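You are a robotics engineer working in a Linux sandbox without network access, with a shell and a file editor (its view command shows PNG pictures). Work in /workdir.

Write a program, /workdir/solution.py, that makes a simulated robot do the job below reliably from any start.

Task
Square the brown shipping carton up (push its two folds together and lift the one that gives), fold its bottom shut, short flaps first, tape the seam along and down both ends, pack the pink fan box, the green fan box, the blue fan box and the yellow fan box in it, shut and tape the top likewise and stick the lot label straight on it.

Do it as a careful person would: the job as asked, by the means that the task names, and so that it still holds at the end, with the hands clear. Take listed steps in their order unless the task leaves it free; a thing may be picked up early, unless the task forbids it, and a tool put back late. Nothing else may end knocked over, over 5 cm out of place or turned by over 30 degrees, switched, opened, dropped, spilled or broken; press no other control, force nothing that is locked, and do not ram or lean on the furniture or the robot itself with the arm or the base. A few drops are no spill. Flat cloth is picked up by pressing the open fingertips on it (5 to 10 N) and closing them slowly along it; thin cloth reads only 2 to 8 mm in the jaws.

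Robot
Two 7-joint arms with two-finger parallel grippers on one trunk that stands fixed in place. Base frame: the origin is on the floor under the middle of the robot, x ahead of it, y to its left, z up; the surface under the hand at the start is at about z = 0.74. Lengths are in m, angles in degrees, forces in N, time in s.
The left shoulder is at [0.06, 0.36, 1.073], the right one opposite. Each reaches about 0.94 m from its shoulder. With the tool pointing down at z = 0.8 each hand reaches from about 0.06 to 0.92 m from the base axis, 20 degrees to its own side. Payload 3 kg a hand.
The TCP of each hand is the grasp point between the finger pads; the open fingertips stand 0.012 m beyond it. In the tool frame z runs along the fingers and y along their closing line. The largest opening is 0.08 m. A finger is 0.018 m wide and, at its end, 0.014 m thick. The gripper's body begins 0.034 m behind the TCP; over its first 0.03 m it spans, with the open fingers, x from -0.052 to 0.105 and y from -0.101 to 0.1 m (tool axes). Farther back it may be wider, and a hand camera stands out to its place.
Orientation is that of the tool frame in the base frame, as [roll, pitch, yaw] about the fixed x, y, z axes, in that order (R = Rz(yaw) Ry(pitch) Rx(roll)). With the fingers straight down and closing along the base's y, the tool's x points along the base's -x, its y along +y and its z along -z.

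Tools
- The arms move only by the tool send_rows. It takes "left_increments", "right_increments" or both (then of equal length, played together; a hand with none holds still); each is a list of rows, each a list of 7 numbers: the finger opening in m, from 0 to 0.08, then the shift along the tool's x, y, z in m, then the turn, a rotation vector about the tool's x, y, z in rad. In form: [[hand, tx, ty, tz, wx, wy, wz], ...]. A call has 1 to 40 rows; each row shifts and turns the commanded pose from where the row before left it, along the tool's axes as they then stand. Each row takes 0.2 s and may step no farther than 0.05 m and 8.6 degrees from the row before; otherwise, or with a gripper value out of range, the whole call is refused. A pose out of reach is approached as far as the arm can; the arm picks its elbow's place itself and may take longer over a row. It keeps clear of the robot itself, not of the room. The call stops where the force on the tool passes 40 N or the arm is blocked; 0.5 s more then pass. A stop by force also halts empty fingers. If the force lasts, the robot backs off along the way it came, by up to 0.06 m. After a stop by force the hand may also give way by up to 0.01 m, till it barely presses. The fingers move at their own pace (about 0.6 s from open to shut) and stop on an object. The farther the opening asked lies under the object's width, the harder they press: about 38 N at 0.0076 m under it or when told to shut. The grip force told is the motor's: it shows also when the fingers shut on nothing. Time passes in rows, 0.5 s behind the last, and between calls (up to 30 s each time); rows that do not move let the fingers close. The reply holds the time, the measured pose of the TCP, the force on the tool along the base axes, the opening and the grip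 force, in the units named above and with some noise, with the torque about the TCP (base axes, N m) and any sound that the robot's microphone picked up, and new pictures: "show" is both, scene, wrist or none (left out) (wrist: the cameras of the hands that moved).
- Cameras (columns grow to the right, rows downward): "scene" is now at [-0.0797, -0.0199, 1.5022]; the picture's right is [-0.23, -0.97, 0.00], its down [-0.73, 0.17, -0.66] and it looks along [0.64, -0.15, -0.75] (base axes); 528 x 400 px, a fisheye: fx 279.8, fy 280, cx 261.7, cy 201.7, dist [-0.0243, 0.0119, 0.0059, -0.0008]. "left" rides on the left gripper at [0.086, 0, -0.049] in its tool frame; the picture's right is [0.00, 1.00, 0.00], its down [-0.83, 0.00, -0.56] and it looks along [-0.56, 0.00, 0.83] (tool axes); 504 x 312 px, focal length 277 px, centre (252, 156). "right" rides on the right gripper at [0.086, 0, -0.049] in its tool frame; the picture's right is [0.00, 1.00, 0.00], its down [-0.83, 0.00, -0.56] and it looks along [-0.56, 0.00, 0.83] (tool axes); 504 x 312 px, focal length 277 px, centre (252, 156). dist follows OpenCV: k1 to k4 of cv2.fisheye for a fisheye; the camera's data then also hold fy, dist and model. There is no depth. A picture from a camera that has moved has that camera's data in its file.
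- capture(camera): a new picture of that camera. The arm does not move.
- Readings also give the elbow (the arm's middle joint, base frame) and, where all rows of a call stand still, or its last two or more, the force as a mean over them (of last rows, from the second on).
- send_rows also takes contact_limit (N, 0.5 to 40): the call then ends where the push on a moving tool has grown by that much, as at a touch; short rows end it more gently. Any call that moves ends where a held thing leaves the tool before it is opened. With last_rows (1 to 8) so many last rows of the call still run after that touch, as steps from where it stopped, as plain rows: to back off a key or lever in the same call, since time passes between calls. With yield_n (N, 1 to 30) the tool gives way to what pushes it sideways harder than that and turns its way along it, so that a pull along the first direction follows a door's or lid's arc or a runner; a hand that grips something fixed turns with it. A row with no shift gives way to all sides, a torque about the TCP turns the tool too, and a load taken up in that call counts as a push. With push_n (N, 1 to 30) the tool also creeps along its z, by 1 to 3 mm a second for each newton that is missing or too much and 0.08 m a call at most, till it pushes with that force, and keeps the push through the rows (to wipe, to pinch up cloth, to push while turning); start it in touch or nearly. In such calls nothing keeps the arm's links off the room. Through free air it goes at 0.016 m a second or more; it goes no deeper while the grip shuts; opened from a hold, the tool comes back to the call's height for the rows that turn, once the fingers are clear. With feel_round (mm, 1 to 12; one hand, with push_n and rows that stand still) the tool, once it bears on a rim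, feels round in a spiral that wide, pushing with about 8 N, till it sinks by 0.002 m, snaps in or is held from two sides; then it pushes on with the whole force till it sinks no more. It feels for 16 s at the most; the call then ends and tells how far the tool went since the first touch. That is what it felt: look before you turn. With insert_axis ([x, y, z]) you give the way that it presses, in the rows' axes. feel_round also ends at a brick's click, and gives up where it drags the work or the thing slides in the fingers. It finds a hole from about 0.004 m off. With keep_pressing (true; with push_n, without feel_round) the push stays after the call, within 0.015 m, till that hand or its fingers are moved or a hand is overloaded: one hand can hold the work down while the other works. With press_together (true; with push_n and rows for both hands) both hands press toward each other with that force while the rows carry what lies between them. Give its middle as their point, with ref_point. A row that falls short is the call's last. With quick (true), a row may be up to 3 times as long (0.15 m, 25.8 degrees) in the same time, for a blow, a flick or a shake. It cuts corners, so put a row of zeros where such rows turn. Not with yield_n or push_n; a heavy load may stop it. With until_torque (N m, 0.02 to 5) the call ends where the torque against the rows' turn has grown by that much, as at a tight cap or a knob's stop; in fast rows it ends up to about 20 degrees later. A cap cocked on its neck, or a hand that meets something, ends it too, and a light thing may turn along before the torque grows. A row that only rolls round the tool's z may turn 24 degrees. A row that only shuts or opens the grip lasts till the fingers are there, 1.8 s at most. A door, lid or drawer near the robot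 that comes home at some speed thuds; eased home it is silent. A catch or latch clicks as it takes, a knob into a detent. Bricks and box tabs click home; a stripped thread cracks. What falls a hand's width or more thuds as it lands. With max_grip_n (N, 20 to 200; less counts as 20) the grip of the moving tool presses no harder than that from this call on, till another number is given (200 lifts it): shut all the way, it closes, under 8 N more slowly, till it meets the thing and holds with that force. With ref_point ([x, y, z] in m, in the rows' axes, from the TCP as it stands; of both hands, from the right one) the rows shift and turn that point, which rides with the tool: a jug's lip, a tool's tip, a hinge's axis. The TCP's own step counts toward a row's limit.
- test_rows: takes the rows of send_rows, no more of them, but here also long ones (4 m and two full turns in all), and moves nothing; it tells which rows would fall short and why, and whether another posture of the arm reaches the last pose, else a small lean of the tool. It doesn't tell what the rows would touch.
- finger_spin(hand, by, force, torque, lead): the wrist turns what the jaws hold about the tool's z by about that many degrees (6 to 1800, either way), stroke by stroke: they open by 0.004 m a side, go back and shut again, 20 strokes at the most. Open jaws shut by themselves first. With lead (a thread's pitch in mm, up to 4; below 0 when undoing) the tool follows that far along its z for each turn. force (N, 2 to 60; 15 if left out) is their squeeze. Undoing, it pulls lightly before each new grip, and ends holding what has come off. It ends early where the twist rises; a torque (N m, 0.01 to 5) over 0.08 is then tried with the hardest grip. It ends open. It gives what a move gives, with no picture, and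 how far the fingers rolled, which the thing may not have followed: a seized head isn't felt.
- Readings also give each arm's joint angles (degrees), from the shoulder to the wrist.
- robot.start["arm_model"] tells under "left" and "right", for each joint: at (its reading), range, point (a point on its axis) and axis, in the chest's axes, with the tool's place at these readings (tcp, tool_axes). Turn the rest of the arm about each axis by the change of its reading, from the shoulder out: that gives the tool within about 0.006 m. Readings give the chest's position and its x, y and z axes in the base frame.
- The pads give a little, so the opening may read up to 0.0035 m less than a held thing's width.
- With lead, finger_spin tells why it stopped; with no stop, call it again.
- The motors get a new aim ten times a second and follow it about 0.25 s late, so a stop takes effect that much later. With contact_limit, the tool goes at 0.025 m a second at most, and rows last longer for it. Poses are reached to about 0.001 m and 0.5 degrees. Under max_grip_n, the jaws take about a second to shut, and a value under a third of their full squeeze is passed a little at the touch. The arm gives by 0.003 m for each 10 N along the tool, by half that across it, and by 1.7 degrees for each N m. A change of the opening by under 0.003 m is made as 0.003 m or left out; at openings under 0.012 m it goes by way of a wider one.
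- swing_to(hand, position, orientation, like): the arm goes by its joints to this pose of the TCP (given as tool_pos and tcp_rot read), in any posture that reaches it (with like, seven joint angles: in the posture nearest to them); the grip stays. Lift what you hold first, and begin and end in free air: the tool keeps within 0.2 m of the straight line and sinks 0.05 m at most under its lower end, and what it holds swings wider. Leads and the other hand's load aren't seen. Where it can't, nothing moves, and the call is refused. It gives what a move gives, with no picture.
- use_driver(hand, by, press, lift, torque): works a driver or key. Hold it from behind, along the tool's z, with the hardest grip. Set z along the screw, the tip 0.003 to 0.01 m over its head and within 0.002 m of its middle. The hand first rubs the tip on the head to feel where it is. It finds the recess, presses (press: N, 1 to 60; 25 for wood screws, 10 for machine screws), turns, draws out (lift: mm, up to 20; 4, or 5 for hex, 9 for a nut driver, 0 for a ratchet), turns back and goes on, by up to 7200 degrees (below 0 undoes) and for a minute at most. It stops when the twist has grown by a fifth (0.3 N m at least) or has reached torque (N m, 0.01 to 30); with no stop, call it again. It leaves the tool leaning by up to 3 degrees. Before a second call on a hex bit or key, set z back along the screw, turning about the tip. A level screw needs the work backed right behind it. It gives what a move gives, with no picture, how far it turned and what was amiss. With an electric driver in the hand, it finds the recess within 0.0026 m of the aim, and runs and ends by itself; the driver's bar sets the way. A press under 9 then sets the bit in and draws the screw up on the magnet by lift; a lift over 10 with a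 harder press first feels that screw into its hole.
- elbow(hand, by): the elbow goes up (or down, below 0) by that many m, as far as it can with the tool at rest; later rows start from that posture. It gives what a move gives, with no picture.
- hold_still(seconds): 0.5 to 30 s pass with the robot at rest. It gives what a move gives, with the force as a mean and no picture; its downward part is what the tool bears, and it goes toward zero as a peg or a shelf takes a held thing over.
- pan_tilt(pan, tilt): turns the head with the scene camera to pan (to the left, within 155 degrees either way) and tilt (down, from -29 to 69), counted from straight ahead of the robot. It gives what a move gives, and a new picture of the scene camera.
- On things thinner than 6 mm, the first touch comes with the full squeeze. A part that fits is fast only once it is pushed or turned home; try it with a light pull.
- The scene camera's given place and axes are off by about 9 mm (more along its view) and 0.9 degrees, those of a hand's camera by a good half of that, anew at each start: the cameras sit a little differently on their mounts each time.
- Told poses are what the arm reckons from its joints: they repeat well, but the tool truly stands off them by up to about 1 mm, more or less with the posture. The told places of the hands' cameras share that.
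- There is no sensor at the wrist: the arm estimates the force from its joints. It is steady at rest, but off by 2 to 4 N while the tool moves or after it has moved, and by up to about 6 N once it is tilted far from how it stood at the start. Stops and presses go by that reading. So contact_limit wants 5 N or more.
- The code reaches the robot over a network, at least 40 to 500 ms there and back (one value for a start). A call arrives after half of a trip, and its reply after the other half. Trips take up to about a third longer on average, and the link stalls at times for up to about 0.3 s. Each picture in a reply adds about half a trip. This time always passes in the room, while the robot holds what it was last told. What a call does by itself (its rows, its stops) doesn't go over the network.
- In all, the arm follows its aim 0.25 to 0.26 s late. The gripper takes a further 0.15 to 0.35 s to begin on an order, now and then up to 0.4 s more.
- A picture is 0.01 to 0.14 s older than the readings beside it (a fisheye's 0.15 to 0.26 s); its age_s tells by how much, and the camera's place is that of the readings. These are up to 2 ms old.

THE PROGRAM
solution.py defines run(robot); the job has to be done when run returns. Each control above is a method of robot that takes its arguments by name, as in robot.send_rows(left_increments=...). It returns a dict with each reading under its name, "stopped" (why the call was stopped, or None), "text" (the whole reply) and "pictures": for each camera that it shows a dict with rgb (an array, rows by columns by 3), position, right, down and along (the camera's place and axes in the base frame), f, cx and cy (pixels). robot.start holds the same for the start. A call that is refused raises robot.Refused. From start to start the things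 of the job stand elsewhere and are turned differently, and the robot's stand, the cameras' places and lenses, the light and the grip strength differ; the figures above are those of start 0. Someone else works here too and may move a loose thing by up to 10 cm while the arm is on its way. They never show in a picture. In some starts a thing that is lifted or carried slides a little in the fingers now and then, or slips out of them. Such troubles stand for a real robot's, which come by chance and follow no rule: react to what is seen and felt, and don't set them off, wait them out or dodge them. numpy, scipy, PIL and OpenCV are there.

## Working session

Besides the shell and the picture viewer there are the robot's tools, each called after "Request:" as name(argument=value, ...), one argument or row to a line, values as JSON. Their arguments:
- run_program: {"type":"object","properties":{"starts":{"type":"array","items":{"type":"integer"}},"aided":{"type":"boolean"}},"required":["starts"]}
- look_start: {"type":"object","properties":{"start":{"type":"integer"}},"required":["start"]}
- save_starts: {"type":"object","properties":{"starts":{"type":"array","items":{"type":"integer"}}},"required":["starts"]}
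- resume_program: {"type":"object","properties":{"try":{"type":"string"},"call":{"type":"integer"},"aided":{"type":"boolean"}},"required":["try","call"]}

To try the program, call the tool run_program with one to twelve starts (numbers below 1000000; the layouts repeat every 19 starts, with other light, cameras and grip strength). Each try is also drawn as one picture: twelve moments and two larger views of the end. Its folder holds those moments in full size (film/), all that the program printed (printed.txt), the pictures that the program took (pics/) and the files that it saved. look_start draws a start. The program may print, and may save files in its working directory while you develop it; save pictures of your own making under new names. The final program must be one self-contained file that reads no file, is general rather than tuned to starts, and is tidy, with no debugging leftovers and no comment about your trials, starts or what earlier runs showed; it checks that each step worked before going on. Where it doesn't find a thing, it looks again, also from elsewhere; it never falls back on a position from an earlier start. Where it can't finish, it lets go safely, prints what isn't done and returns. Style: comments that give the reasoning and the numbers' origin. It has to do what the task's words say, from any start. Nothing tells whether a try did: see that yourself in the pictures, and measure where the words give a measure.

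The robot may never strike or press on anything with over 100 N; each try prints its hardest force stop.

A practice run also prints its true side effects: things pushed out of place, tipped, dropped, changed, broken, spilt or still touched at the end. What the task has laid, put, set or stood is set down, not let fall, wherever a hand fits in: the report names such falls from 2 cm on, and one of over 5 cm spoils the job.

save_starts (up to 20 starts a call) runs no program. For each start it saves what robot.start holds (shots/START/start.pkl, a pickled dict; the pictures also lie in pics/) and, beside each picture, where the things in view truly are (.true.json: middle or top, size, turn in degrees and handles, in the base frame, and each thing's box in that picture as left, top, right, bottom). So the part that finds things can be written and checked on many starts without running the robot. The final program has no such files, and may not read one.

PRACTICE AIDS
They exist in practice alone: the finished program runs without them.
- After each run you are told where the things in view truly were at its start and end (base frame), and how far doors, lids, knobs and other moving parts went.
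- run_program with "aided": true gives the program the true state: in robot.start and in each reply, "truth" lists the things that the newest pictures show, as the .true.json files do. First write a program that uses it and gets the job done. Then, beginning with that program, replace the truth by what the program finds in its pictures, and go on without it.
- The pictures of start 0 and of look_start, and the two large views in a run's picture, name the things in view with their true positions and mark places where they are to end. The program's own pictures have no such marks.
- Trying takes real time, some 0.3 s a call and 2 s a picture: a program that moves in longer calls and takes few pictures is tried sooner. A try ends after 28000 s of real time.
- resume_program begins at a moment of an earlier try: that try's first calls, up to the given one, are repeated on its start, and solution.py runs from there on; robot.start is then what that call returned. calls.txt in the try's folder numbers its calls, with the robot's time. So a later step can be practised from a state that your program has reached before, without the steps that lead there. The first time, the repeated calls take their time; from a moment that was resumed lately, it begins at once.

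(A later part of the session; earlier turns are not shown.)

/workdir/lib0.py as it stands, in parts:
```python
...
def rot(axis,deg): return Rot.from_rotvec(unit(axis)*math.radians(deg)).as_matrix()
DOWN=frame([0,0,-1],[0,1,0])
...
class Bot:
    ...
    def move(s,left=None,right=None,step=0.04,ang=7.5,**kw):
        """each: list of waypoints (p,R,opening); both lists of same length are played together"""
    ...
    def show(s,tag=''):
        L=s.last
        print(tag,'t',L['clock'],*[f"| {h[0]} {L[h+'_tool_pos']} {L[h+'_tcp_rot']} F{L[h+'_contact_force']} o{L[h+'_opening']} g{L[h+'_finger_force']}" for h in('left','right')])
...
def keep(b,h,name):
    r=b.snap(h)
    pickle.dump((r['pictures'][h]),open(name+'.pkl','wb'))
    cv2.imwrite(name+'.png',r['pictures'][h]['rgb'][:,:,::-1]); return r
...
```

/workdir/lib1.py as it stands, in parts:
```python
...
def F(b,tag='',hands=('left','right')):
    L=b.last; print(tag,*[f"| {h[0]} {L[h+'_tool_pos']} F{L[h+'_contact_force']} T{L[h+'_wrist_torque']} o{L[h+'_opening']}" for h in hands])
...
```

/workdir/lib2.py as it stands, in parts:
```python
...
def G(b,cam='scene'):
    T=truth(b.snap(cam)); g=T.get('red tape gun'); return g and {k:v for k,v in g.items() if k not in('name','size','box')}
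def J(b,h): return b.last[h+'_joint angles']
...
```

```bash
cd /workdir && ls && cat lib0.py lib1.py lib2.py
```

```text
aik.py
col.py
e1.py
e10.py
e11.py
e12.py
e2.py
e2_turn.py
e3.py
e4.py
e5.py
e6.py
e7.py
e8.py
e9.py
edge.py
k1.py
k2.py
k3.py
k4.py
k5.py
k6.py
k7.py
k8.py
k9.py
kin.py
last.sh
lay.py
lib0.py
lib1.py
lib2.py
mont.py
pics
runs
shots
solution.py
start0
tile.py
v
viz.py
import numpy as np, cv2, math
from scipy.spatial.transform import Rotation as Rot, Slerp
np.set_printoptions(precision=4, suppress=True, linewidth=200)
def unit(v):
    v=np.asarray(v,float); return v/np.linalg.norm(v)
def frame(z,y=None,x=None):
    z=unit(z)
    if y is not None:
        y=np.asarray(y,float); y=unit(y-z*(y@z)); x=np.cross(y,z)
    else:
        x=np.asarray(x,float); x=unit(x-z*(x@z)); y=np.cross(z,x)
    return np.column_stack([x,y,z])
def rot(axis,deg): return Rot.from_rotvec(unit(axis)*math.radians(deg)).as_matrix()
DOWN=frame([0,0,-1],[0,1,0])
CAMP=np.array([0.086,0,-0.049]); CAMR=np.array([[0,1,0],[-0.8275,0,-0.5615],[-0.5615,0,0.8275]]).T
def cam_pose(eye,target,up=(0,0,1)):
    a=unit(np.asarray(target,float)-eye); d=-np.asarray(up,float); d=unit(d-a*(d@a)); r=np.cross(d,a)
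    R=np.column_stack([r,d,a])@CAMR.T
    R=Rot.from_matrix(R).as_matrix()
    return np.asarray(eye,float)-R@CAMP,R
class Bot:
    def __init__(s,robot):
        s.r=robot; s.last=dict(robot.start); s.cmd={}; s.open={}
        for h in('left','right'):
            s.cmd[h]=s.pose(h); s.open[h]=min(0.08,s.last[h+'_opening'])
    def pose(s,h):
        return np.array(s.last[h+'_tool_pos']),Rot.from_euler('xyz',s.last[h+'_tcp_rot'],degrees=True).as_matrix()
    def call(s,name,**k):
        r=getattr(s.r,name)(**k); s.last.pop('heard',None); s.last.update(r); return r
    def move(s,left=None,right=None,step=0.04,ang=7.5,**kw):
        """each: list of waypoints (p,R,opening); both lists of same length are played together"""
        W={h:w for h,w in(('left',left),('right',right)) if w is not None}
        for h in W:
            if isinstance(W[h],tuple): W[h]=[W[h]]
        n=max(len(w) for w in W.values())
        cur={h:s.cmd[h] for h in W}; rows={h:[] for h in W}; op=dict(s.open)
        for i in range(n):
            seg={}; m=1
            for h,w in W.items():
                p,R,o=(list(w[min(i,len(w)-1)])+[None,None])[:3]
                p=cur[h][0] if p is None else np.asarray(p,float); R=cur[h][1] if R is None else R
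                if o is not None: op[h]=o
                rv=Rot.from_matrix(cur[h][1].T@R).as_rotvec()
                seg[h]=(p,R,rv)
                m=max(m,math.ceil(np.linalg.norm(p-cur[h][0])/step-1e-6),math.ceil(np.degrees(np.linalg.norm(rv))/ang-1e-6))
            for h,(p,R,rv) in seg.items():
                p0,R0=cur[h]
                for k in range(m):
                    Rk=R0@Rot.from_rotvec(rv*k/m).as_matrix()
                    rows[h].append([float(op[h])]+[float(v) for v in Rk.T@(p-p0)/m]+[float(v) for v in rv/m])
                cur[h]=(p,R)
        N=len(next(iter(rows.values())))
        for a in range(0,N,40):
            r=s.call('send_rows',**{h+'_increments':rows[h][a:a+40] for h in W},**kw)
            short=[k+': '+str(v) for k,v in r.items() if 'reach' in k or 'short' in k]
            if r['stopped'] or short:
                print('STOP',r['stopped'],short)
                for h in W: s.cmd[h]=s.pose(h); s.open[h]=op[h]
                return r
        for h in W: s.cmd[h]=cur[h]; s.open[h]=op[h]
        return r
    def swing(s,h,p,R,**k):
        r=s.call('swing_to',hand=h,position=[float(v) for v in p],orientation=[float(v) for v in Rot.from_matrix(R).as_euler('xyz',degrees=True)],**k)
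        s.cmd[h]=s.pose(h); return r
    def snap(s,c,name=None):
        r=s.call('capture',camera=c)
        if name: cv2.imwrite(name+'.png',r['pictures'][c]['rgb'][:,:,::-1])
        return r
    def show(s,tag=''):
        L=s.last
        print(tag,'t',L['clock'],*[f"| {h[0]} {L[h+'_tool_pos']} {L[h+'_tcp_rot']} F{L[h+'_contact_force']} o{L[h+'_opening']} g{L[h+'_finger_force']}" for h in('left','right')])
def truth(r):
    t=r.get('truth')
    if isinstance(t,dict): t=t.get('things',t)
    return {x['name']:x for x in (t or [])}

import pickle
def keep(b,h,name):
    r=b.snap(h)
    pickle.dump((r['pictures'][h]),open(name+'.pkl','wb'))
    cv2.imwrite(name+'.png',r['pictures'][h]['rgb'][:,:,::-1]); return r
def angles(r):
    T=truth(r)
    s=' '.join(f"{n.replace('brown shipping carton ','').replace(' flap','').replace(' ','_')}={t['now']}" for n,t in T.items() if 'now' in t)
    c=T.get('brown shipping carton')
    return s+(f" C{c['centre']} yaw{c['yaw']} tilt{c['tilt']}" if c else '')
Z=np.array([0,0,1.]);X=np.array([1.,0,0]);Y=np.array([0,1.,0])
P_='brown shipping carton '
def A(b,keys=None,cam='scene'):
    T=truth(b.snap(cam)); c=T.get('brown shipping carton')
    s=' '.join(f"{''.join(w[0] for w in n[len(P_):].split())}={t['now']}" for n,t in sorted(T.items()) if 'now' in t)
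    g=T.get('red tape gun')
    return s+(f" C{c['centre']} {c['yaw']} {c['tilt']}" if c else '')+(f" G{g['centre']} {g['yaw']} {g['tilt']}" if g else '')
def F(b,tag='',hands=('left','right')):
    L=b.last; print(tag,*[f"| {h[0]} {L[h+'_tool_pos']} F{L[h+'_contact_force']} T{L[h+'_wrist_torque']} o{L[h+'_opening']}" for h in hands])
def short_flaps(b,C,e,rim):
    f=np.cross(e,Z); R=frame(-Z,y=e)
    def at(s,lat,h): return (np.array([*C[:2],rim+h+0.012])+s*e*(0.122-lat+0.054)+f*0.027,R,0.08)
    def both(L,**k): return b.move(left=[at(1,*a) for a in L],right=[at(-1,*a) for a in L],**k)
    both([(-0.02,0.13),(-0.015,0.07)])
    both([(0.0,0.07),(0.025,0.063),(0.045,0.048),(0.057,0.025),(0.06,0.002)],step=0.008); F(b,'90'); print(A(b))
    both([(0.06,-0.030)],step=0.005); F(b,'125'); print(A(b))
    both([(0.06,0.01)],step=0.01); both([(0.06,0.06),(0.03,0.14)]); print(A(b))
def long_flaps(b,C,e,rim):
    f=np.cross(e,Z)
    def at(s,a,r=0.062,off=0.0):
        t=np.radians(a); o=np.array([*C[:2],rim])+s*f*0.087
        R=frame(-Z*math.cos(.44)-s*f*math.sin(.44),x=s*f)
        tip=o+(-s*f*np.sin(t)+Z*np.cos(t))*r+(s*f*np.cos(t)+Z*np.sin(t))*(0.002+off)
        return (tip-R@np.array([-0.009 if a<65 else 0.009,0,0.012]),R,0.06)
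    def both(L,**k): return b.move(left=[at(-1,*a) for a in L],right=[at(1,*a) for a in L],**k)
    up=lambda w,d:(w[0]+d,w[1],w[2])
    b.move(left=up(at(-1,0,off=0.02),Z*0.1),right=up(at(1,0,off=0.02),Z*0.1))
    both([(0,0.062,0.02)])
    both([(a,) for a in range(0,61,10)]+[(66,0.047),(75,0.047),(82,0.047)],step=0.008); F(b,'82'); print(A(b))
    b.move(left=up(at(-1,82,0.047),Z*0.1-f*0.03),right=up(at(1,82,0.047),Z*0.1+f*0.03),step=0.015); print(A(b))
GRIP=np.array([-0.126,-0.017,0.003]); ROLLER=np.array([0.1415,-0.0505,0.0]); DELTA=60
RT=rot(Y,-DELTA)@DOWN@rot(Z,180)
def gunframe(gam,d):
    u=-d; g=math.radians(gam)
    gx=math.cos(g)*u+math.sin(g)*Z; gy=-math.sin(g)*u+math.cos(g)*Z; return np.column_stack([gx,gy,np.cross(gx,gy)])
def gunpose(roller,gam,d,out=0):
    Gm=gunframe(gam,d); p=roller+Gm@(GRIP-ROLLER)
    return p,rot(d,out)@Gm@RT
def G(b,cam='scene'):
    T=truth(b.snap(cam)); g=T.get('red tape gun'); return g and {k:v for k,v in g.items() if k not in('name','size','box')}
def J(b,h): return b.last[h+'_joint angles']
def FR(b,tag): 
    L=b.last; p,R=b.pose('right'); Gm=R@RT.T; print(tag,'roller',p-Gm@(GRIP-ROLLER),'F',L['right_contact_force'],'T',L['right_wrist_torque'],'o',L['right_opening'],'LF',L['left_contact_force'],L.get('heard',''))
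def resume(b,h,p,R,o): b.cmd[h]=(p,R); b.open[h]=o
def holder(P,d,dirn,lean,o=0.08):
    w=rot(Z,dirn)@(-d); t=math.radians(lean); R=frame(-Z*math.cos(t)-w*math.sin(t),x=-w)
    return P-R@[-0.009,0,0.012],R,o
```

```bash
cd /workdir && cat e1.py e2_turn.py e6.py kin.py col.py aik.py
```

```text
def run(robot):
    b=Bot(robot)
    RL=frame([0,0,-1],x=[0,1,0]); RR=frame([0,0,-1],x=[0,-1,0])
    x=0.53; yl=0.035; yr=yl-0.41
    c=np.array([-0.009,0,0.012])
    pl=np.array([x,yl-0.001,0.7415]); pr=np.array([x,yr-0.0005,0.7415])
    L=lambda d:(pl-RL@c+d,RL,0.04); Rr=lambda d:(pr-RR@c+d,RR,0.04)
    b.move(left=L([0,0.01,0.12]),right=Rr([0,-0.01,0.12]))
    b.move(left=L([0,0.008,0.01]),right=Rr([0,-0.008,0.01]),step=0.02)
    b.move(left=L([0,0.008,0]),right=Rr([0,-0.008,0]),step=0.005)
    s=0.009
    b.move(left=L(-Y*s),right=Rr(Y*s),step=0.002); b.show('push')
    c2=np.array([-0.009,0,0.0])
    for a,s,tl,ll in ((4,.009,0,0),(10,.009,0,0),(15,.006,0,0),(25,.004,0,0),(40,.003,0,0),(50,.002,10,8),(60,0.002,20,17),(72,0.002,30,24)):
        t=np.radians(a)
        sh=0.170*(1-np.cos(t))
        p=pr+np.array([0,s,0.006+0.170*np.sin(t)])
        R=rot(X,-tl)@RR; R2=rot(X,-ll)@RL
        q=pl+np.array([0,-sh-s,0.018*np.sin(np.radians(ll))])
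        b.move(left=(q-R2@c,R2),right=(p-R@c2,R),step=0.004); b.show(a)
        if a>=60: print(angles(b.snap('scene')))
    p=p-Z*0.008
    b.move(right=(p-R@c2,R),step=0.004); b.show('down')
    q=q-R2@c
    b.move(left=[(q+Y*0.03+Z*0.005,R2),(q+Y*0.08+Z*0.1,R2),(q+Y*0.3+Z*0.25,DOWN)],step=0.02); b.show('away'); r=keep(b,'scene',f'sa'); print(angles(r))
    T=truth(r); a0=T['brown shipping carton left wall']['now']
    p0,R=b.pose('right'); o=np.array([0,T['brown shipping carton']['centre'][1]-0.12,0.7435])
    def at(a,pre): 
        v=rot(X,-(a-a0))@(p0-o); u=unit(v*[0,1,1]); return o+v-u*pre
    for a in (80,90,100,110,120,130,140,150):
        b.move(right=(at(a,0.005),R),step=0.005); b.show(a)
        if a>=140 or a==100: print(angles(b.snap('scene')))
    b.move(right=[(at(a,-0.003),R) for a in (140,130,120,110,100,90)]+[(at(80,-0.04),R)],step=0.006); print(angles(b.snap('scene')))
    b.move(right=([0.5,-0.45,1.05],DOWN)); print(angles(keep(b,'scene','a')))
def hand(side,c,beta,tilt,half=0.1215,op=0.04):
    n=-side*Y; u=rot(Y,-beta)@Z
    t=math.radians(tilt)
    z=n*math.cos(t)-u*math.sin(t); R=frame(z,x=u)
    tip=np.array([0.0,0,0.012])
    return c-n*half-R@tip,R,op
def run(robot):
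    b=Bot(robot)
    c=np.array([0.541,-0.163,0.86])
    def both(L,**k): return b.move(left=[hand(1,*a) for a in L],right=[hand(-1,*a) for a in L],**k)
    both([(c+Z*0.2,0,20,0.15),(c,0,6,0.14),(c,0,6,0.127)]); b.show('near')
    h=0.1175
    both([(c,0,6,h)],step=0.003); b.show('touch')
    both([(c+Z*0.10,0,6,h)],step=0.02); b.show('up')
    both([(c+Z*0.10-X*0.03*be/90,be,6+be/15,h) for be in range(-5,-91,-5)]); b.show('turned'); print(angles(keep(b,'scene','a')))
    c2=np.array([0.571,-0.163,0.74+0.135])
    both([(c2+Z*0.01,-90,0,h)],step=0.02); b.show('low')
    both([(c2+Z*0.002,-90,0,h)],step=0.002); b.show('low')
    both([(c2,-90,0,h)],step=0.002); b.show('low')
    both([(c2,-90,0,0.135)],step=0.004); b.show('free')
    both([(c2+Z*0.1,-90,0,0.17),(c2+Z*0.25,0,60,0.2)]); b.show('free'); r=keep(b,'scene','b'); print(angles(r))
    for t in r['truth']: 
        if 'carton' in t['name']: print({k:v for k,v in t.items() if k in('name','centre','pivot','top')})
def short_deep(b,C,e,rim):
    f=np.cross(e,Z); R=frame(-Z,y=e)
    def at(s,lat,h): return (np.array([*C[:2],rim+h+0.012])+s*e*(0.122-lat+0.054)+f*0.027,R,0.08)
    def both(L,**k): return b.move(left=[at(1,*a) for a in L],right=[at(-1,*a) for a in L],**k)
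    both([(-0.02,0.13),(-0.015,0.07)])
    both([(0.0,0.07),(0.025,0.063),(0.045,0.048),(0.057,0.025),(0.06,0.002)],step=0.008); F(b,'90')
    both([(0.06,-0.030),(0.05,-0.033),(0.042,-0.036),(0.036,-0.038)],step=0.004); F(b,'154'); print(A(b))
    b.call('hold_still',seconds=12)
    both([(0.042,-0.036),(0.05,-0.033),(0.06,-0.03),(0.06,0.01)],step=0.006); both([(0.06,0.06),(0.03,0.14)]); print(A(b))
def run(robot):
    b=Bot(robot)
    b.move(left=[([0.57,0.08,1.0],frame([0,-1,0],x=[0.7,0,0.7])),([0.57,0.08,1.1],frame([0,-1,-0.3],x=[-0.5,0,1])),([0.55,0.1,1.12],DOWN)],
           right=[([0.57,-0.4,1.0],frame([0,1,0],x=[0.7,0,0.7])),([0.57,-0.4,1.1],frame([0,1,-0.3],x=[-0.5,0,1])),([0.55,-0.4,1.12],DOWN)])
    C=np.array([0.540,-0.163,0]); e=unit([0.002,0.244,0])
    short_deep(b,C,e,0.923)
    long_flaps(b,C,e,0.927)
    keep(b,'scene','end')
import numpy as np, pickle, math
from scipy.spatial.transform import Rotation as Rot
_S=pickle.load(open('/workdir/shots/4/start.pkl','rb')); AM=_S['arm_model']; CH=np.array([0,0,1.073])
def rodr(a,t):
    K=np.array([[0,-a[2],a[1]],[a[2],0,-a[0]],[-a[1],a[0],0]]); return np.eye(3)+math.sin(t)*K+(1-math.cos(t))*K@K
class Arm:
    def __init__(s,h):
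        m=AM[h]; s.at=np.radians(m['at']); s.ax=np.array(m['axis']); s.ax/=np.linalg.norm(s.ax,axis=1)[:,None]; s.pt=np.array(m['point'])+CH
        s.lo,s.hi=np.radians(np.array(m['range'])).T; s.tcp=np.array(m['tcp'])+CH; s.R0=Rot.from_matrix(np.array(m['tool_axes']).T).as_matrix()
    def fk(s,q):
        R=np.eye(3); t=np.zeros(3); A=[];P=[]
        for i in range(7):
            a=R@s.ax[i]; p=R@s.pt[i]+t; A.append(a);P.append(p)
            Q=rodr(a,q[i]-s.at[i]); R=Q@R; t=Q@(t-p)+p
        return R@s.tcp+t,R@s.R0,np.array(A),np.array(P)
    def ik(s,p,R,q,it=60,center=0.1):
        q=q.copy(); mid=(s.lo+s.hi)/2; hw=(s.hi-s.lo)/2
        for k in range(it):
            pp,RR,A,P=s.fk(q)
            e=np.r_[p-pp,0.3*Rot.from_matrix(R@RR.T).as_rotvec()]
            J=np.vstack([np.cross(A,pp-P).T,0.3*A.T])
            Ji=J.T@np.linalg.inv(J@J.T+1e-4*np.eye(6))
            u=(q-mid)/hw; g=-center*u**5*(k<it-15)
            d=Ji@e+(np.eye(7)-Ji@J)@g
            d*=min(1,0.2/max(1e-9,abs(d).max()))
            q=np.clip(q+d,s.lo,s.hi)
            if np.linalg.norm(e)<1e-4 and k>8 and abs(d).max()<2e-3: break
        pp,RR,A,P=s.fk(q)
        return q,np.linalg.norm(p-pp),np.degrees(np.linalg.norm(Rot.from_matrix(R@RR.T).as_rotvec())),P
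    def path(s,poses,q=None,verbose=True):
        q=s.at.copy() if q is None else q; worst=0
        for i,(p,R) in enumerate(poses):
            p0,R0,_,_=s.fk(q); rv=Rot.from_matrix(R0.T@R).as_rotvec(); n=max(1,int(max(np.linalg.norm(p-p0)/0.05,np.linalg.norm(rv)/0.2)+0.999))
            for k in range(1,n+1):
                q,ep,ea,P=s.ik(p0+(p-p0)*k/n,R0@Rot.from_rotvec(rv*k/n).as_matrix(),q,it=30)
            worst=max(worst,ep+ea*0.005)
            if verbose: print(i,np.round(p,3),np.round(np.degrees(q)).astype(int),f'err {ep*1000:.0f}mm {ea:.0f}deg elbow',np.round(P[3],2),'wrist',np.round(P[4],2),'' if ep<0.002 else '<<<<')
        return q,worst
ARM={h:Arm(h) for h in('left','right')}
import numpy as np, math
from aik import SH,d3,a4,d5,a7,TL,L1,L2,B1,B2,nrm,dot
def posts(h,p,R,n=48,maxsw=40,minm=8):
    S=SH[h]; z=R[:,2]; ph=np.arange(n)*2*np.pi/n
    u=np.cos(ph)[:,None]*R[:,0]+np.sin(ph)[:,None]*R[:,1]
    W=p-TL*z+a7*u; v=W-S; D=np.linalg.norm(v,axis=1); e=v/D[:,None]
    ce=(L1**2+L2**2-D**2)/(2*L1*L2); ok=abs(ce)<1; el=np.arccos(np.clip(ce,-1,1)); j4=np.pi-el+B1+B2
    aw=np.arccos(np.clip((L2**2+D**2-L1**2)/(2*L2*D),-1,1)); af=aw+B2
    a6=np.cross(z,u); out=[]
    for s in (1,-1):
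        k=a6-e*dot(a6,e)[:,None]; kn=np.linalg.norm(k,axis=1); k=k/np.maximum(kn,1e-9)[:,None]
        c=np.cos(af)*dot(e,a6)/np.sin(af)/np.maximum(kn,1e-9); good=ok&(abs(c)<1); c=np.clip(c,-1,1)
        m=c[:,None]*k+s*np.sqrt(1-c*c)[:,None]*np.cross(e,k)
        f=np.cos(af)[:,None]*e-np.sin(af)[:,None]*m
        E=W-L2*(np.cos(aw)[:,None]*e-np.sin(aw)[:,None]*m)
        as_=np.arccos(np.clip((L1**2+D**2-L2**2)/(2*L1*D),-1,1))+B1
        up=np.cos(as_)[:,None]*e+np.sin(as_)[:,None]*m
        a4x=np.cross(m,e)
        j6=np.degrees(np.arctan2(dot(f,-u),dot(f,z))); j6=np.where(j6<-100,j6+360,j6)
        j5=np.degrees(np.arctan2(dot(np.cross(a4x,a6),f),dot(a4x,a6)))
        j2=np.degrees(np.arccos(up[:,2]))
        sw=np.degrees(np.arccos(np.clip(dot(m,nrm(np.array([0,0,1.])-e*e[:,2:3])),-1,1)))
        mg=np.minimum.reduce([99-j2,174-np.degrees(j4),np.degrees(j4)-45,164-abs(j5),j6+33,179-j6])
        g=good&(sw<maxsw)&(mg>minm)
        if not g.any(): continue
        N=g.sum(); T=lambda q:np.tile(q,(N,1))
        Wg,fg,ag,Eg,ug=W[g],f[g],a6[g],E[g],up[g]
        pts=[S+ug*0.1,S+ug*0.2,S+ug*0.29,Eg,Wg-fg*0.36,Wg-fg*0.29,Wg-fg*0.22,Wg-fg*0.15+SIDE*ag*0.06,Wg-fg*0.075+SIDE*ag*0.08,Wg+SIDE*ag*0.07,Wg,
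             T(p-0.25*z),T(p-0.2*z),T(p-0.15*z),T(p-0.11*z)]+[T(p-0.062*z+R[:,1]*y) for y in(-0.075,-0.035,0,0.035,0.075)]+[T(p+R@[0.086,0,-0.052])]
        out.append((np.stack(pts,1),mg[g],sw[g]))
    if not out: return None
    return tuple(np.concatenate([o[i] for o in out]) for i in range(3))
SIDE=1
RAD=np.array([.065,.065,.065,.085,.06,.06,.055,.04,.04,.05,.055,.05,.05,.048,.045,.032,.032,.032,.032,.032,.024])
def clearance(A,B,extra=None):
    d=np.linalg.norm(A[0][:,None,:,None]-B[0][None,:,None],axis=-1)-RAD[:,None]-RAD[None]
    d=d.min((2,3))
    if extra is not None:
        P,r=extra; d=np.minimum(d,(np.linalg.norm(B[0][:,:,None]-P,axis=-1)-RAD[:,None]-r).min((1,2))[None])
    return d
import numpy as np, math
SH={'left':np.array([0.06,0.36,1.073]),'right':np.array([0.06,-0.36,1.073])}
d3,a4,d5,a7,TL=0.316,0.0825,0.384,0.088,0.207
L1=math.hypot(d3,a4); L2=math.hypot(d5,a4); B1=math.atan2(a4,d3); B2=math.atan2(a4,d5)
def nrm(v): return v/np.linalg.norm(v,axis=-1,keepdims=True)
def dot(a,b): return (a*b).sum(-1)
def postures(h,p,R,n=72):
    """all arm postures for a tool pose: dict of arrays; angles in the robot's readings up to sign"""
    S=SH[h]; z=R[:,2]; ph=np.arange(n)*2*np.pi/n
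    u=np.cos(ph)[:,None]*R[:,0]+np.sin(ph)[:,None]*R[:,1]     # from j7 axis to wrist centre
    W=p-TL*z+a7*u
    W=W                                                       # j5/j6 centre lies in the plane TL behind the TCP
    v=W-S; D=np.linalg.norm(v,axis=1); e=v/D[:,None]
    ce=(L1**2+L2**2-D**2)/(2*L1*L2); ok=abs(ce)<1; el=np.arccos(np.clip(ce,-1,1))
    j4=np.pi-el+B1+B2
    aw=np.arccos(np.clip((L2**2+D**2-L1**2)/(2*L2*D),-1,1)); af=aw+B2   # forearm axis off the shoulder-wrist line
    a6=np.cross(z,u); out=[]
    for s in (1,-1):
        # f=cos(af)e - sin(af) m, m unit normal to e, towards the elbow; f.a6=0
        k=a6-e*dot(a6,e)[:,None]; kn=np.linalg.norm(k,axis=1); k=k/np.maximum(kn,1e-9)[:,None]
        c=np.cos(af)*dot(e,a6)/np.sin(af)/np.maximum(kn,1e-9); good=ok&(abs(c)<1); c=np.clip(c,-1,1)
        m=c[:,None]*k+s*np.sqrt(1-c*c)[:,None]*np.cross(e,k)
        f=np.cos(af)[:,None]*e-np.sin(af)[:,None]*m
        E=W-L2*(np.cos(aw)[:,None]*e-np.sin(aw)[:,None]*m)
        as_=np.arccos(np.clip((L1**2+D**2-L2**2)/(2*L1*D),-1,1))+B1
        up=np.cos(as_)[:,None]*e+np.sin(as_)[:,None]*m
        a4x=np.cross(m,e)
        j6=np.arctan2(dot(f,-u),dot(f,z))
        j5=np.arctan2(dot(np.cross(a4x,a6),f),dot(a4x,a6))
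        j2=np.arccos(up[:,2])
        sw=np.arccos(np.clip(dot(m,nrm(np.array([0,0,1.])-e*e[:,2:3])),-1,1))
        out.append(np.column_stack([np.degrees(np.column_stack([j2,j4,j5,j6,ph,sw])),E,W])[good])
    return np.vstack(out)
def margin(P):
    j6=np.where(P[:,3]<-100,P[:,3]+360,P[:,3])
    return np.minimum.reduce([99-P[:,0],174-P[:,1],P[:,1]-45,164-abs(P[:,2]),j6+33,179-j6])
def best(h,p,R,maxsw=50):
    P=postures(h,p,R)
    if len(P): P=P[P[:,5]<maxsw]
    if not len(P): return -99,None
    m=margin(P); i=m.argmax(); return m[i],P[i]
if __name__=='__main__':
    from kin import *
    np.set_printoptions(precision=2,suppress=True,linewidth=200)
    A=ARM['right']
    for q in ([20,5,4,130,0,48,28],[-10,23,-7,121,70,107,-57],[-21,-29,32,140,134,-3,58]):
        p,R,_,Pt=A.fk(np.radians(q)); P=postures('right',p,R,720); i=np.linalg.norm(P[:,6:9]-Pt[3],axis=1).argmin(); print(q,P[i],Pt[3],Pt[4])
```

```bash
cd /workdir && cat e10.py; echo ------; cat e11.py; echo -----; cat e12.py; echo ----; cat k9.py; echo ---; cat lay.py viz.py tile.py last.sh; ls runs
```

```text
def run(robot):
    b=Bot(robot)
    C=np.array([0.5395,-0.163,0.929]); d=unit([0.003,0.244,0])
    W=lambda e,h,g:gunpose(C+d*e+Z*h,g,d)
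    resume(b,'right',*W(-0.03,0.010,272),0)
    p,R=C+[0.0,0.55,-0.03],frame([0,-1,-1],x=[0,1,0])
    b.move(left=[(C+[0,0.25,0.05],None),(p,R)]); print(J(b,'left'))
    for e,h,g in ((0.03,0.0105,285),(0.08,0.0105,300),(0.115,0.0105,315),(0.123,0.0105,318),(0.129,0.008,320),(0.133,0.003,320),(0.134,-0.005,320),(0.134,-0.02,320),(0.134,-0.04,320),(0.134,-0.07,320)):
        r=b.move(right=W(e,h,g),step=0.005,ang=3); FR(b,(e,h,g))
        if h in(0.003,-0.02,-0.07): print(A(b,cam='left')[-90:])
    keep(b,'left','l1'); keep(b,'scene','s1')
    for g in (312,306,302,298,294):
        b.move(right=W(0.135,-0.07,g),step=0.005,ang=2); FR(b,g); print(A(b,cam='left')[-90:])
    keep(b,'left','l2'); keep(b,'scene','s2')
    b.move(right=W(0.18,-0.07,294),step=0.005,ang=2); FR(b,'away'); keep(b,'left','l3')
    b.move(right=W(0.2,0.1,280),step=0.01); FR(b,'away'); keep(b,'left','l4'); keep(b,'scene','s4')
------
def run(robot):
    b=Bot(robot)
    C=np.array([0.5395,-0.163,0.929]); d=unit([0.003,0.244,0])
    RH=frame(-Z*math.cos(.15)-d*math.sin(.15),x=d); tip=lambda h:(C+d*0.06+Z*h-RH@[0,0,0.012],RH,0.08)
    W=lambda e,h,g:gunpose(C+d*e+Z*h,g,d)
    resume(b,'left',*tip(-0.003)); resume(b,'right',*W(-0.143,-0.05,272),0)
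    b.move(left=tip(-0.004))
    for e in (-0.1345,-0.133,-0.1315,-0.130,-0.128,-0.126,-0.124):
        b.move(right=W(-0.142,-0.075,272),step=0.01); r=b.call('hold_still',seconds=0.6); print('free',r['right_mean force'],r['right_wrist_torque'],r.get('heard'))
        b.move(right=W(e,-0.075,272),step=0.003)
        r=b.move(right=W(e,-0.02,272),step=0.005); FR(b,e)
        r=b.call('hold_still',seconds=0.6); print('   mean',r['right_mean force'],r['right_wrist_torque'],r.get('heard'))
        r=b.move(right=W(-0.142,-0.02,272),step=0.005); print('   off',r.get('heard'))
    print(A(b))
-----
def run(robot):
    b=Bot(robot)
    C=np.array([0.5395,-0.163,0.929]); d=-unit([0.003,0.244,0])
    b.move(right=([0.55,-0.45,1.1],DOWN,0.06))
    H=lambda h,a=45,l=30:holder(C+d*0.05+Z*h,d,a,l)
    print(J(b,'left'))
    b.move(left=[H(0.12),H(0.07)]); print(J(b,'left'))
    b.move(left=H(0.005),step=0.008); F(b,'h'); print(A(b))
    b.move(left=H(-0.003),step=0.002); F(b,'h'); print(A(b))
    b.move(left=[H(-0.003,54,37),H(-0.003,63,44),H(-0.003,72,48)],ang=3); F(b,'h'); print(A(b),J(b,'left')); keep(b,'scene','hold')
    Gm=rot(Z,10); g0=np.array([0.589,-0.511,0.769])
    R=Gm@RT; h=g0+Gm@GRIP
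    b.swing('right',h+Z*0.12,R); print(J(b,'right'))
    b.move(right=[(h+Z*0.04,R,0.05),(h,R,0.05)],step=0.015); keep(b,'right','pre'); F(b,'pre',['right']); print(J(b,'right'))
    b.move(right=[(h,R,0.0)]*4); b.show('grip'); keep(b,'right','grip')
    nose=g0+Gm@[0.1535,-0.017,-0.029]
    for a in (5,15,30,45,60):
        Q=rot(Gm@Y,a); b.move(right=(nose+Z*0.002+Q@(h-nose),Q@R),step=0.012,ang=2.5); F(b,a,['right']); print(G(b))
    keep(b,'right','up'); print(J(b,'right')); keep(b,'scene','ups')
----
from kin import *
exec(open('lib0.py').read()); exec(open('lib2.py').read())
A=ARM['right']
for c,top,az in (([0.54,-0.163],0.93,270),([0.47,-0.28],0.93,270),([0.58,-0.23],0.93,270),([0.58,-0.23],0.93,255),([0.5,-0.28],0.845,255)):
    C=np.array([*c,top]); d=rot(Z,az)@X; print(c,top,az)
    q=np.radians([20,10,0,100,0,70,-160])
    P=[gunpose(C+d*e+Z*h,g,d) for e,h,g in ((-.135,-.06,280),(-.135,.01,280),(0,.012,280),(.135,.01,312),(.135,-.06,312))]
    A.path(P,q)
print('pick')
for g,yaw in (([0.589,-0.511],10),([0.69,-0.68],-3),([0.5,-0.54],9),([0.60,-0.5],24),([0.63,-0.70],-15)):
    Gm=rot(Z,yaw); nose=np.array([*g,0.74])+Gm@[0.15,-0.017,0]; P=[]
    for pitch in (60,45,30,15,0):
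        Q=Gm@rot(Y,pitch); P.append((nose+Q@[-0.276,0,0.032],Q@RT))
    print(g,yaw); A.path(P,np.radians([0,10,0,100,0,70,-180]))
---
import json,glob,numpy as np
def things(s):
    T={}
    for f in sorted(glob.glob(f'shots/{s}/pics/*.true.json')):
        t=json.load(open(f)); t=t if isinstance(t,list) else t.get('things',t)
        for x in t: T.setdefault(x['name'],x)
    return T
if __name__=='__main__':
    names=set()
    for s in range(19):
        T=things(s); names|=set(T)
        g=lambda n:(f"{T[n]['centre'][0]:.2f},{T[n]['centre'][1]:5.2f},{T[n]['yaw']:4.0f}" if n in T else ' '*15)
        print(f'{s:2d}',*[g(n)+' |' for n in('brown shipping carton','red tape gun','label feeder','pink fan box','green fan box','blue fan box','yellow fan box')],[ (n[:8],g(n)) for n in T if 'leaf' in n or 'instr' in n])
    print([n for n in names if 'carton ' not in n])
import numpy as np, cv2, pickle, json
def load(f):
    if f.endswith('.pkl'): return pickle.load(open(f,'rb'))
    c=json.load(open(f[:-4]+'.json'))
    for k in('position','right','down','along'): c[k]=np.array(c[k])
    c['rgb']=cv2.imread(f)[:,:,::-1].copy(); return c
def project(c,P):
    d=np.asarray(P,float)-c['position']; x=d@c['right']; y=d@c['down']; z=d@c['along']
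    if c.get('model')=='fisheye':
        r=np.hypot(x,y); th=np.arctan2(r,z); k=c['dist']; t=th*(1+k[0]*th**2+k[1]*th**4+k[2]*th**6+k[3]*th**8); s=t/np.maximum(r,1e-9)
        return np.stack([c['cx']+c['f']*x*s,c['cy']+c['fy']*y*s],-1)
    z=np.maximum(z,1e-6)
    return np.stack([c['cx']+c['f']*x/z,c['cy']+c['f']*y/z],-1)
def ortho(c,o,ex,ey,xr,yr,res,grid=0.01):
    """picture of plane o+x*ex+y*ey; x to the right, y up"""
    xs=np.arange(xr[0],xr[1],res); ys=np.arange(yr[1],yr[0],-res)
    P=np.asarray(o)+xs[None,:,None]*np.asarray(ex)+ys[:,None,None]*np.asarray(ey)
    uv=project(c,P).astype(np.float32)
    im=cv2.remap(c['rgb'],uv[...,0],uv[...,1],cv2.INTER_CUBIC)[:,:,::-1].copy()
    if grid:
        ov=im.copy()
        for k in range(int(np.ceil(xr[0]/grid)),int(xr[1]/grid)+1):
            u=int(round((k*grid-xr[0])/res)); cv2.line(ov,(u,0),(u,im.shape[0]),(0,255,255) if k%5==0 else (200,200,200),1)
            if k%5==0 or grid/res>35: cv2.putText(im,f'{k*grid*1000:.0f}',(u+2,12),0,0.4,(0,255,255),1);cv2.putText(ov,f'{k*grid*1000:.0f}',(u+2,12),0,0.4,(0,255,255),1)
        for k in range(int(np.ceil(yr[0]/grid)),int(yr[1]/grid)+1):
            v=int(round((yr[1]-k*grid)/res)); cv2.line(ov,(0,v),(im.shape[1],v),(0,255,255) if k%5==0 else (200,200,200),1)
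            if k%5==0 or grid/res>35: cv2.putText(im,f'{k*grid*1000:.0f}',(2,v-2),0,0.4,(0,255,255),1);cv2.putText(ov,f'{k*grid*1000:.0f}',(2,v-2),0,0.4,(0,255,255),1)
        im=cv2.addWeighted(im,0.7,ov,0.3,0)
    return im
import sys,cv2,numpy as np
out=sys.argv[1]; cols=int(sys.argv[2]); sc=float(sys.argv[3]); fs=sys.argv[4:]
ims=[]
for f in fs:
    flip=f.endswith('@')
    f=f.rstrip('@')
    im=cv2.imread(f)
    if flip: im=im[::-1,::-1].copy()
    im=cv2.resize(im,None,fx=sc,fy=sc,interpolation=cv2.INTER_CUBIC if sc>1 else cv2.INTER_AREA)
    cv2.putText(im,f.split('/')[-1][:-4],(3,14),0,0.5,(0,255,255),1)
    ims.append(im)
H=max(i.shape[0] for i in ims);W=max(i.shape[1] for i in ims)
rows=-(-len(ims)//cols)
M=np.zeros((rows*H,cols*W,3),np.uint8)
for k,i in enumerate(ims): M[k//cols*H:k//cols*H+i.shape[0],k%cols*W:k%cols*W+i.shape[1]]=i
cv2.imwrite(out,M)
#!/bin/bash
ls -d /workdir/runs/* | tail -1
002_start1
003_start1
004_start4
005_start4
006_start4
007_start4
008_start4
009_start4
010_start4
011_start4
012_start4
013_start4
014_start4
015_start4
016_start4
017_start4
018_start4
019_start4
020_start4
021_start4
022_start4
023_start4
024_start4
025_start4
026_start4
027_start4
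028_start4
029_start4
030_start4
031_start4
```

View /workdir/start0/pics/000_scene.png

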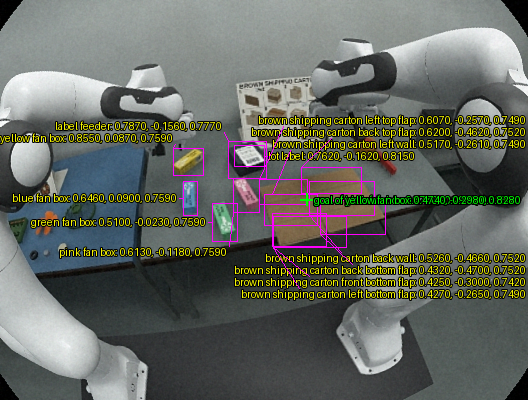

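```bash
cd /workdir && cat > e13.py <<'EOF'
def run(robot):
    b=Bot(robot)
    b.move(right=([0.5,-0.45,1.1],DOWN,0.06))
    Gm=rot(Z,10); g0=np.array([0.589,-0.511,0.769])
    GR=np.array([-0.130,-0.017,0.0])
    R=Gm@DOWN; h=g0+Gm@GR
    b.move(right=(h+Z*0.12,R,0.05)); print(J(b,'right')); keep(b,'right','pre')
    b.move(right=[(h+Z*0.04,R,0.05),(h,R,0.05)],step=0.015); F(b,'pre',['right'])
    b.move(right=[(h,R,0.0)]*6,max_grip_n=20); b.show('grip'); keep(b,'right','grip')
    nose=g0+Gm@[0.1535,-0.017,-0.029]
    for a in (5,15,30,45,60,75):
        Q=rot(Gm@Y,a); b.move(right=(nose+Q@(h-nose),R),step=0.012,ang=2.5); F(b,a,['right']); print(G(b))
        if a>=45: keep(b,'right',f'r{a}')
    b.move(right=[(None,None,0.0)]*4,max_grip_n=200); b.show('tight')
    p,_=b.cmd['right']
    b.move(right=(p+Z*0.08,R)); F(b,'up',['right']); print(G(b))
    keep(b,'right','up'); print(J(b,'right')); keep(b,'scene','ups')
EOF
cat lib0.py lib1.py lib2.py e13.py > solution.py
```

```text
(no output)
```

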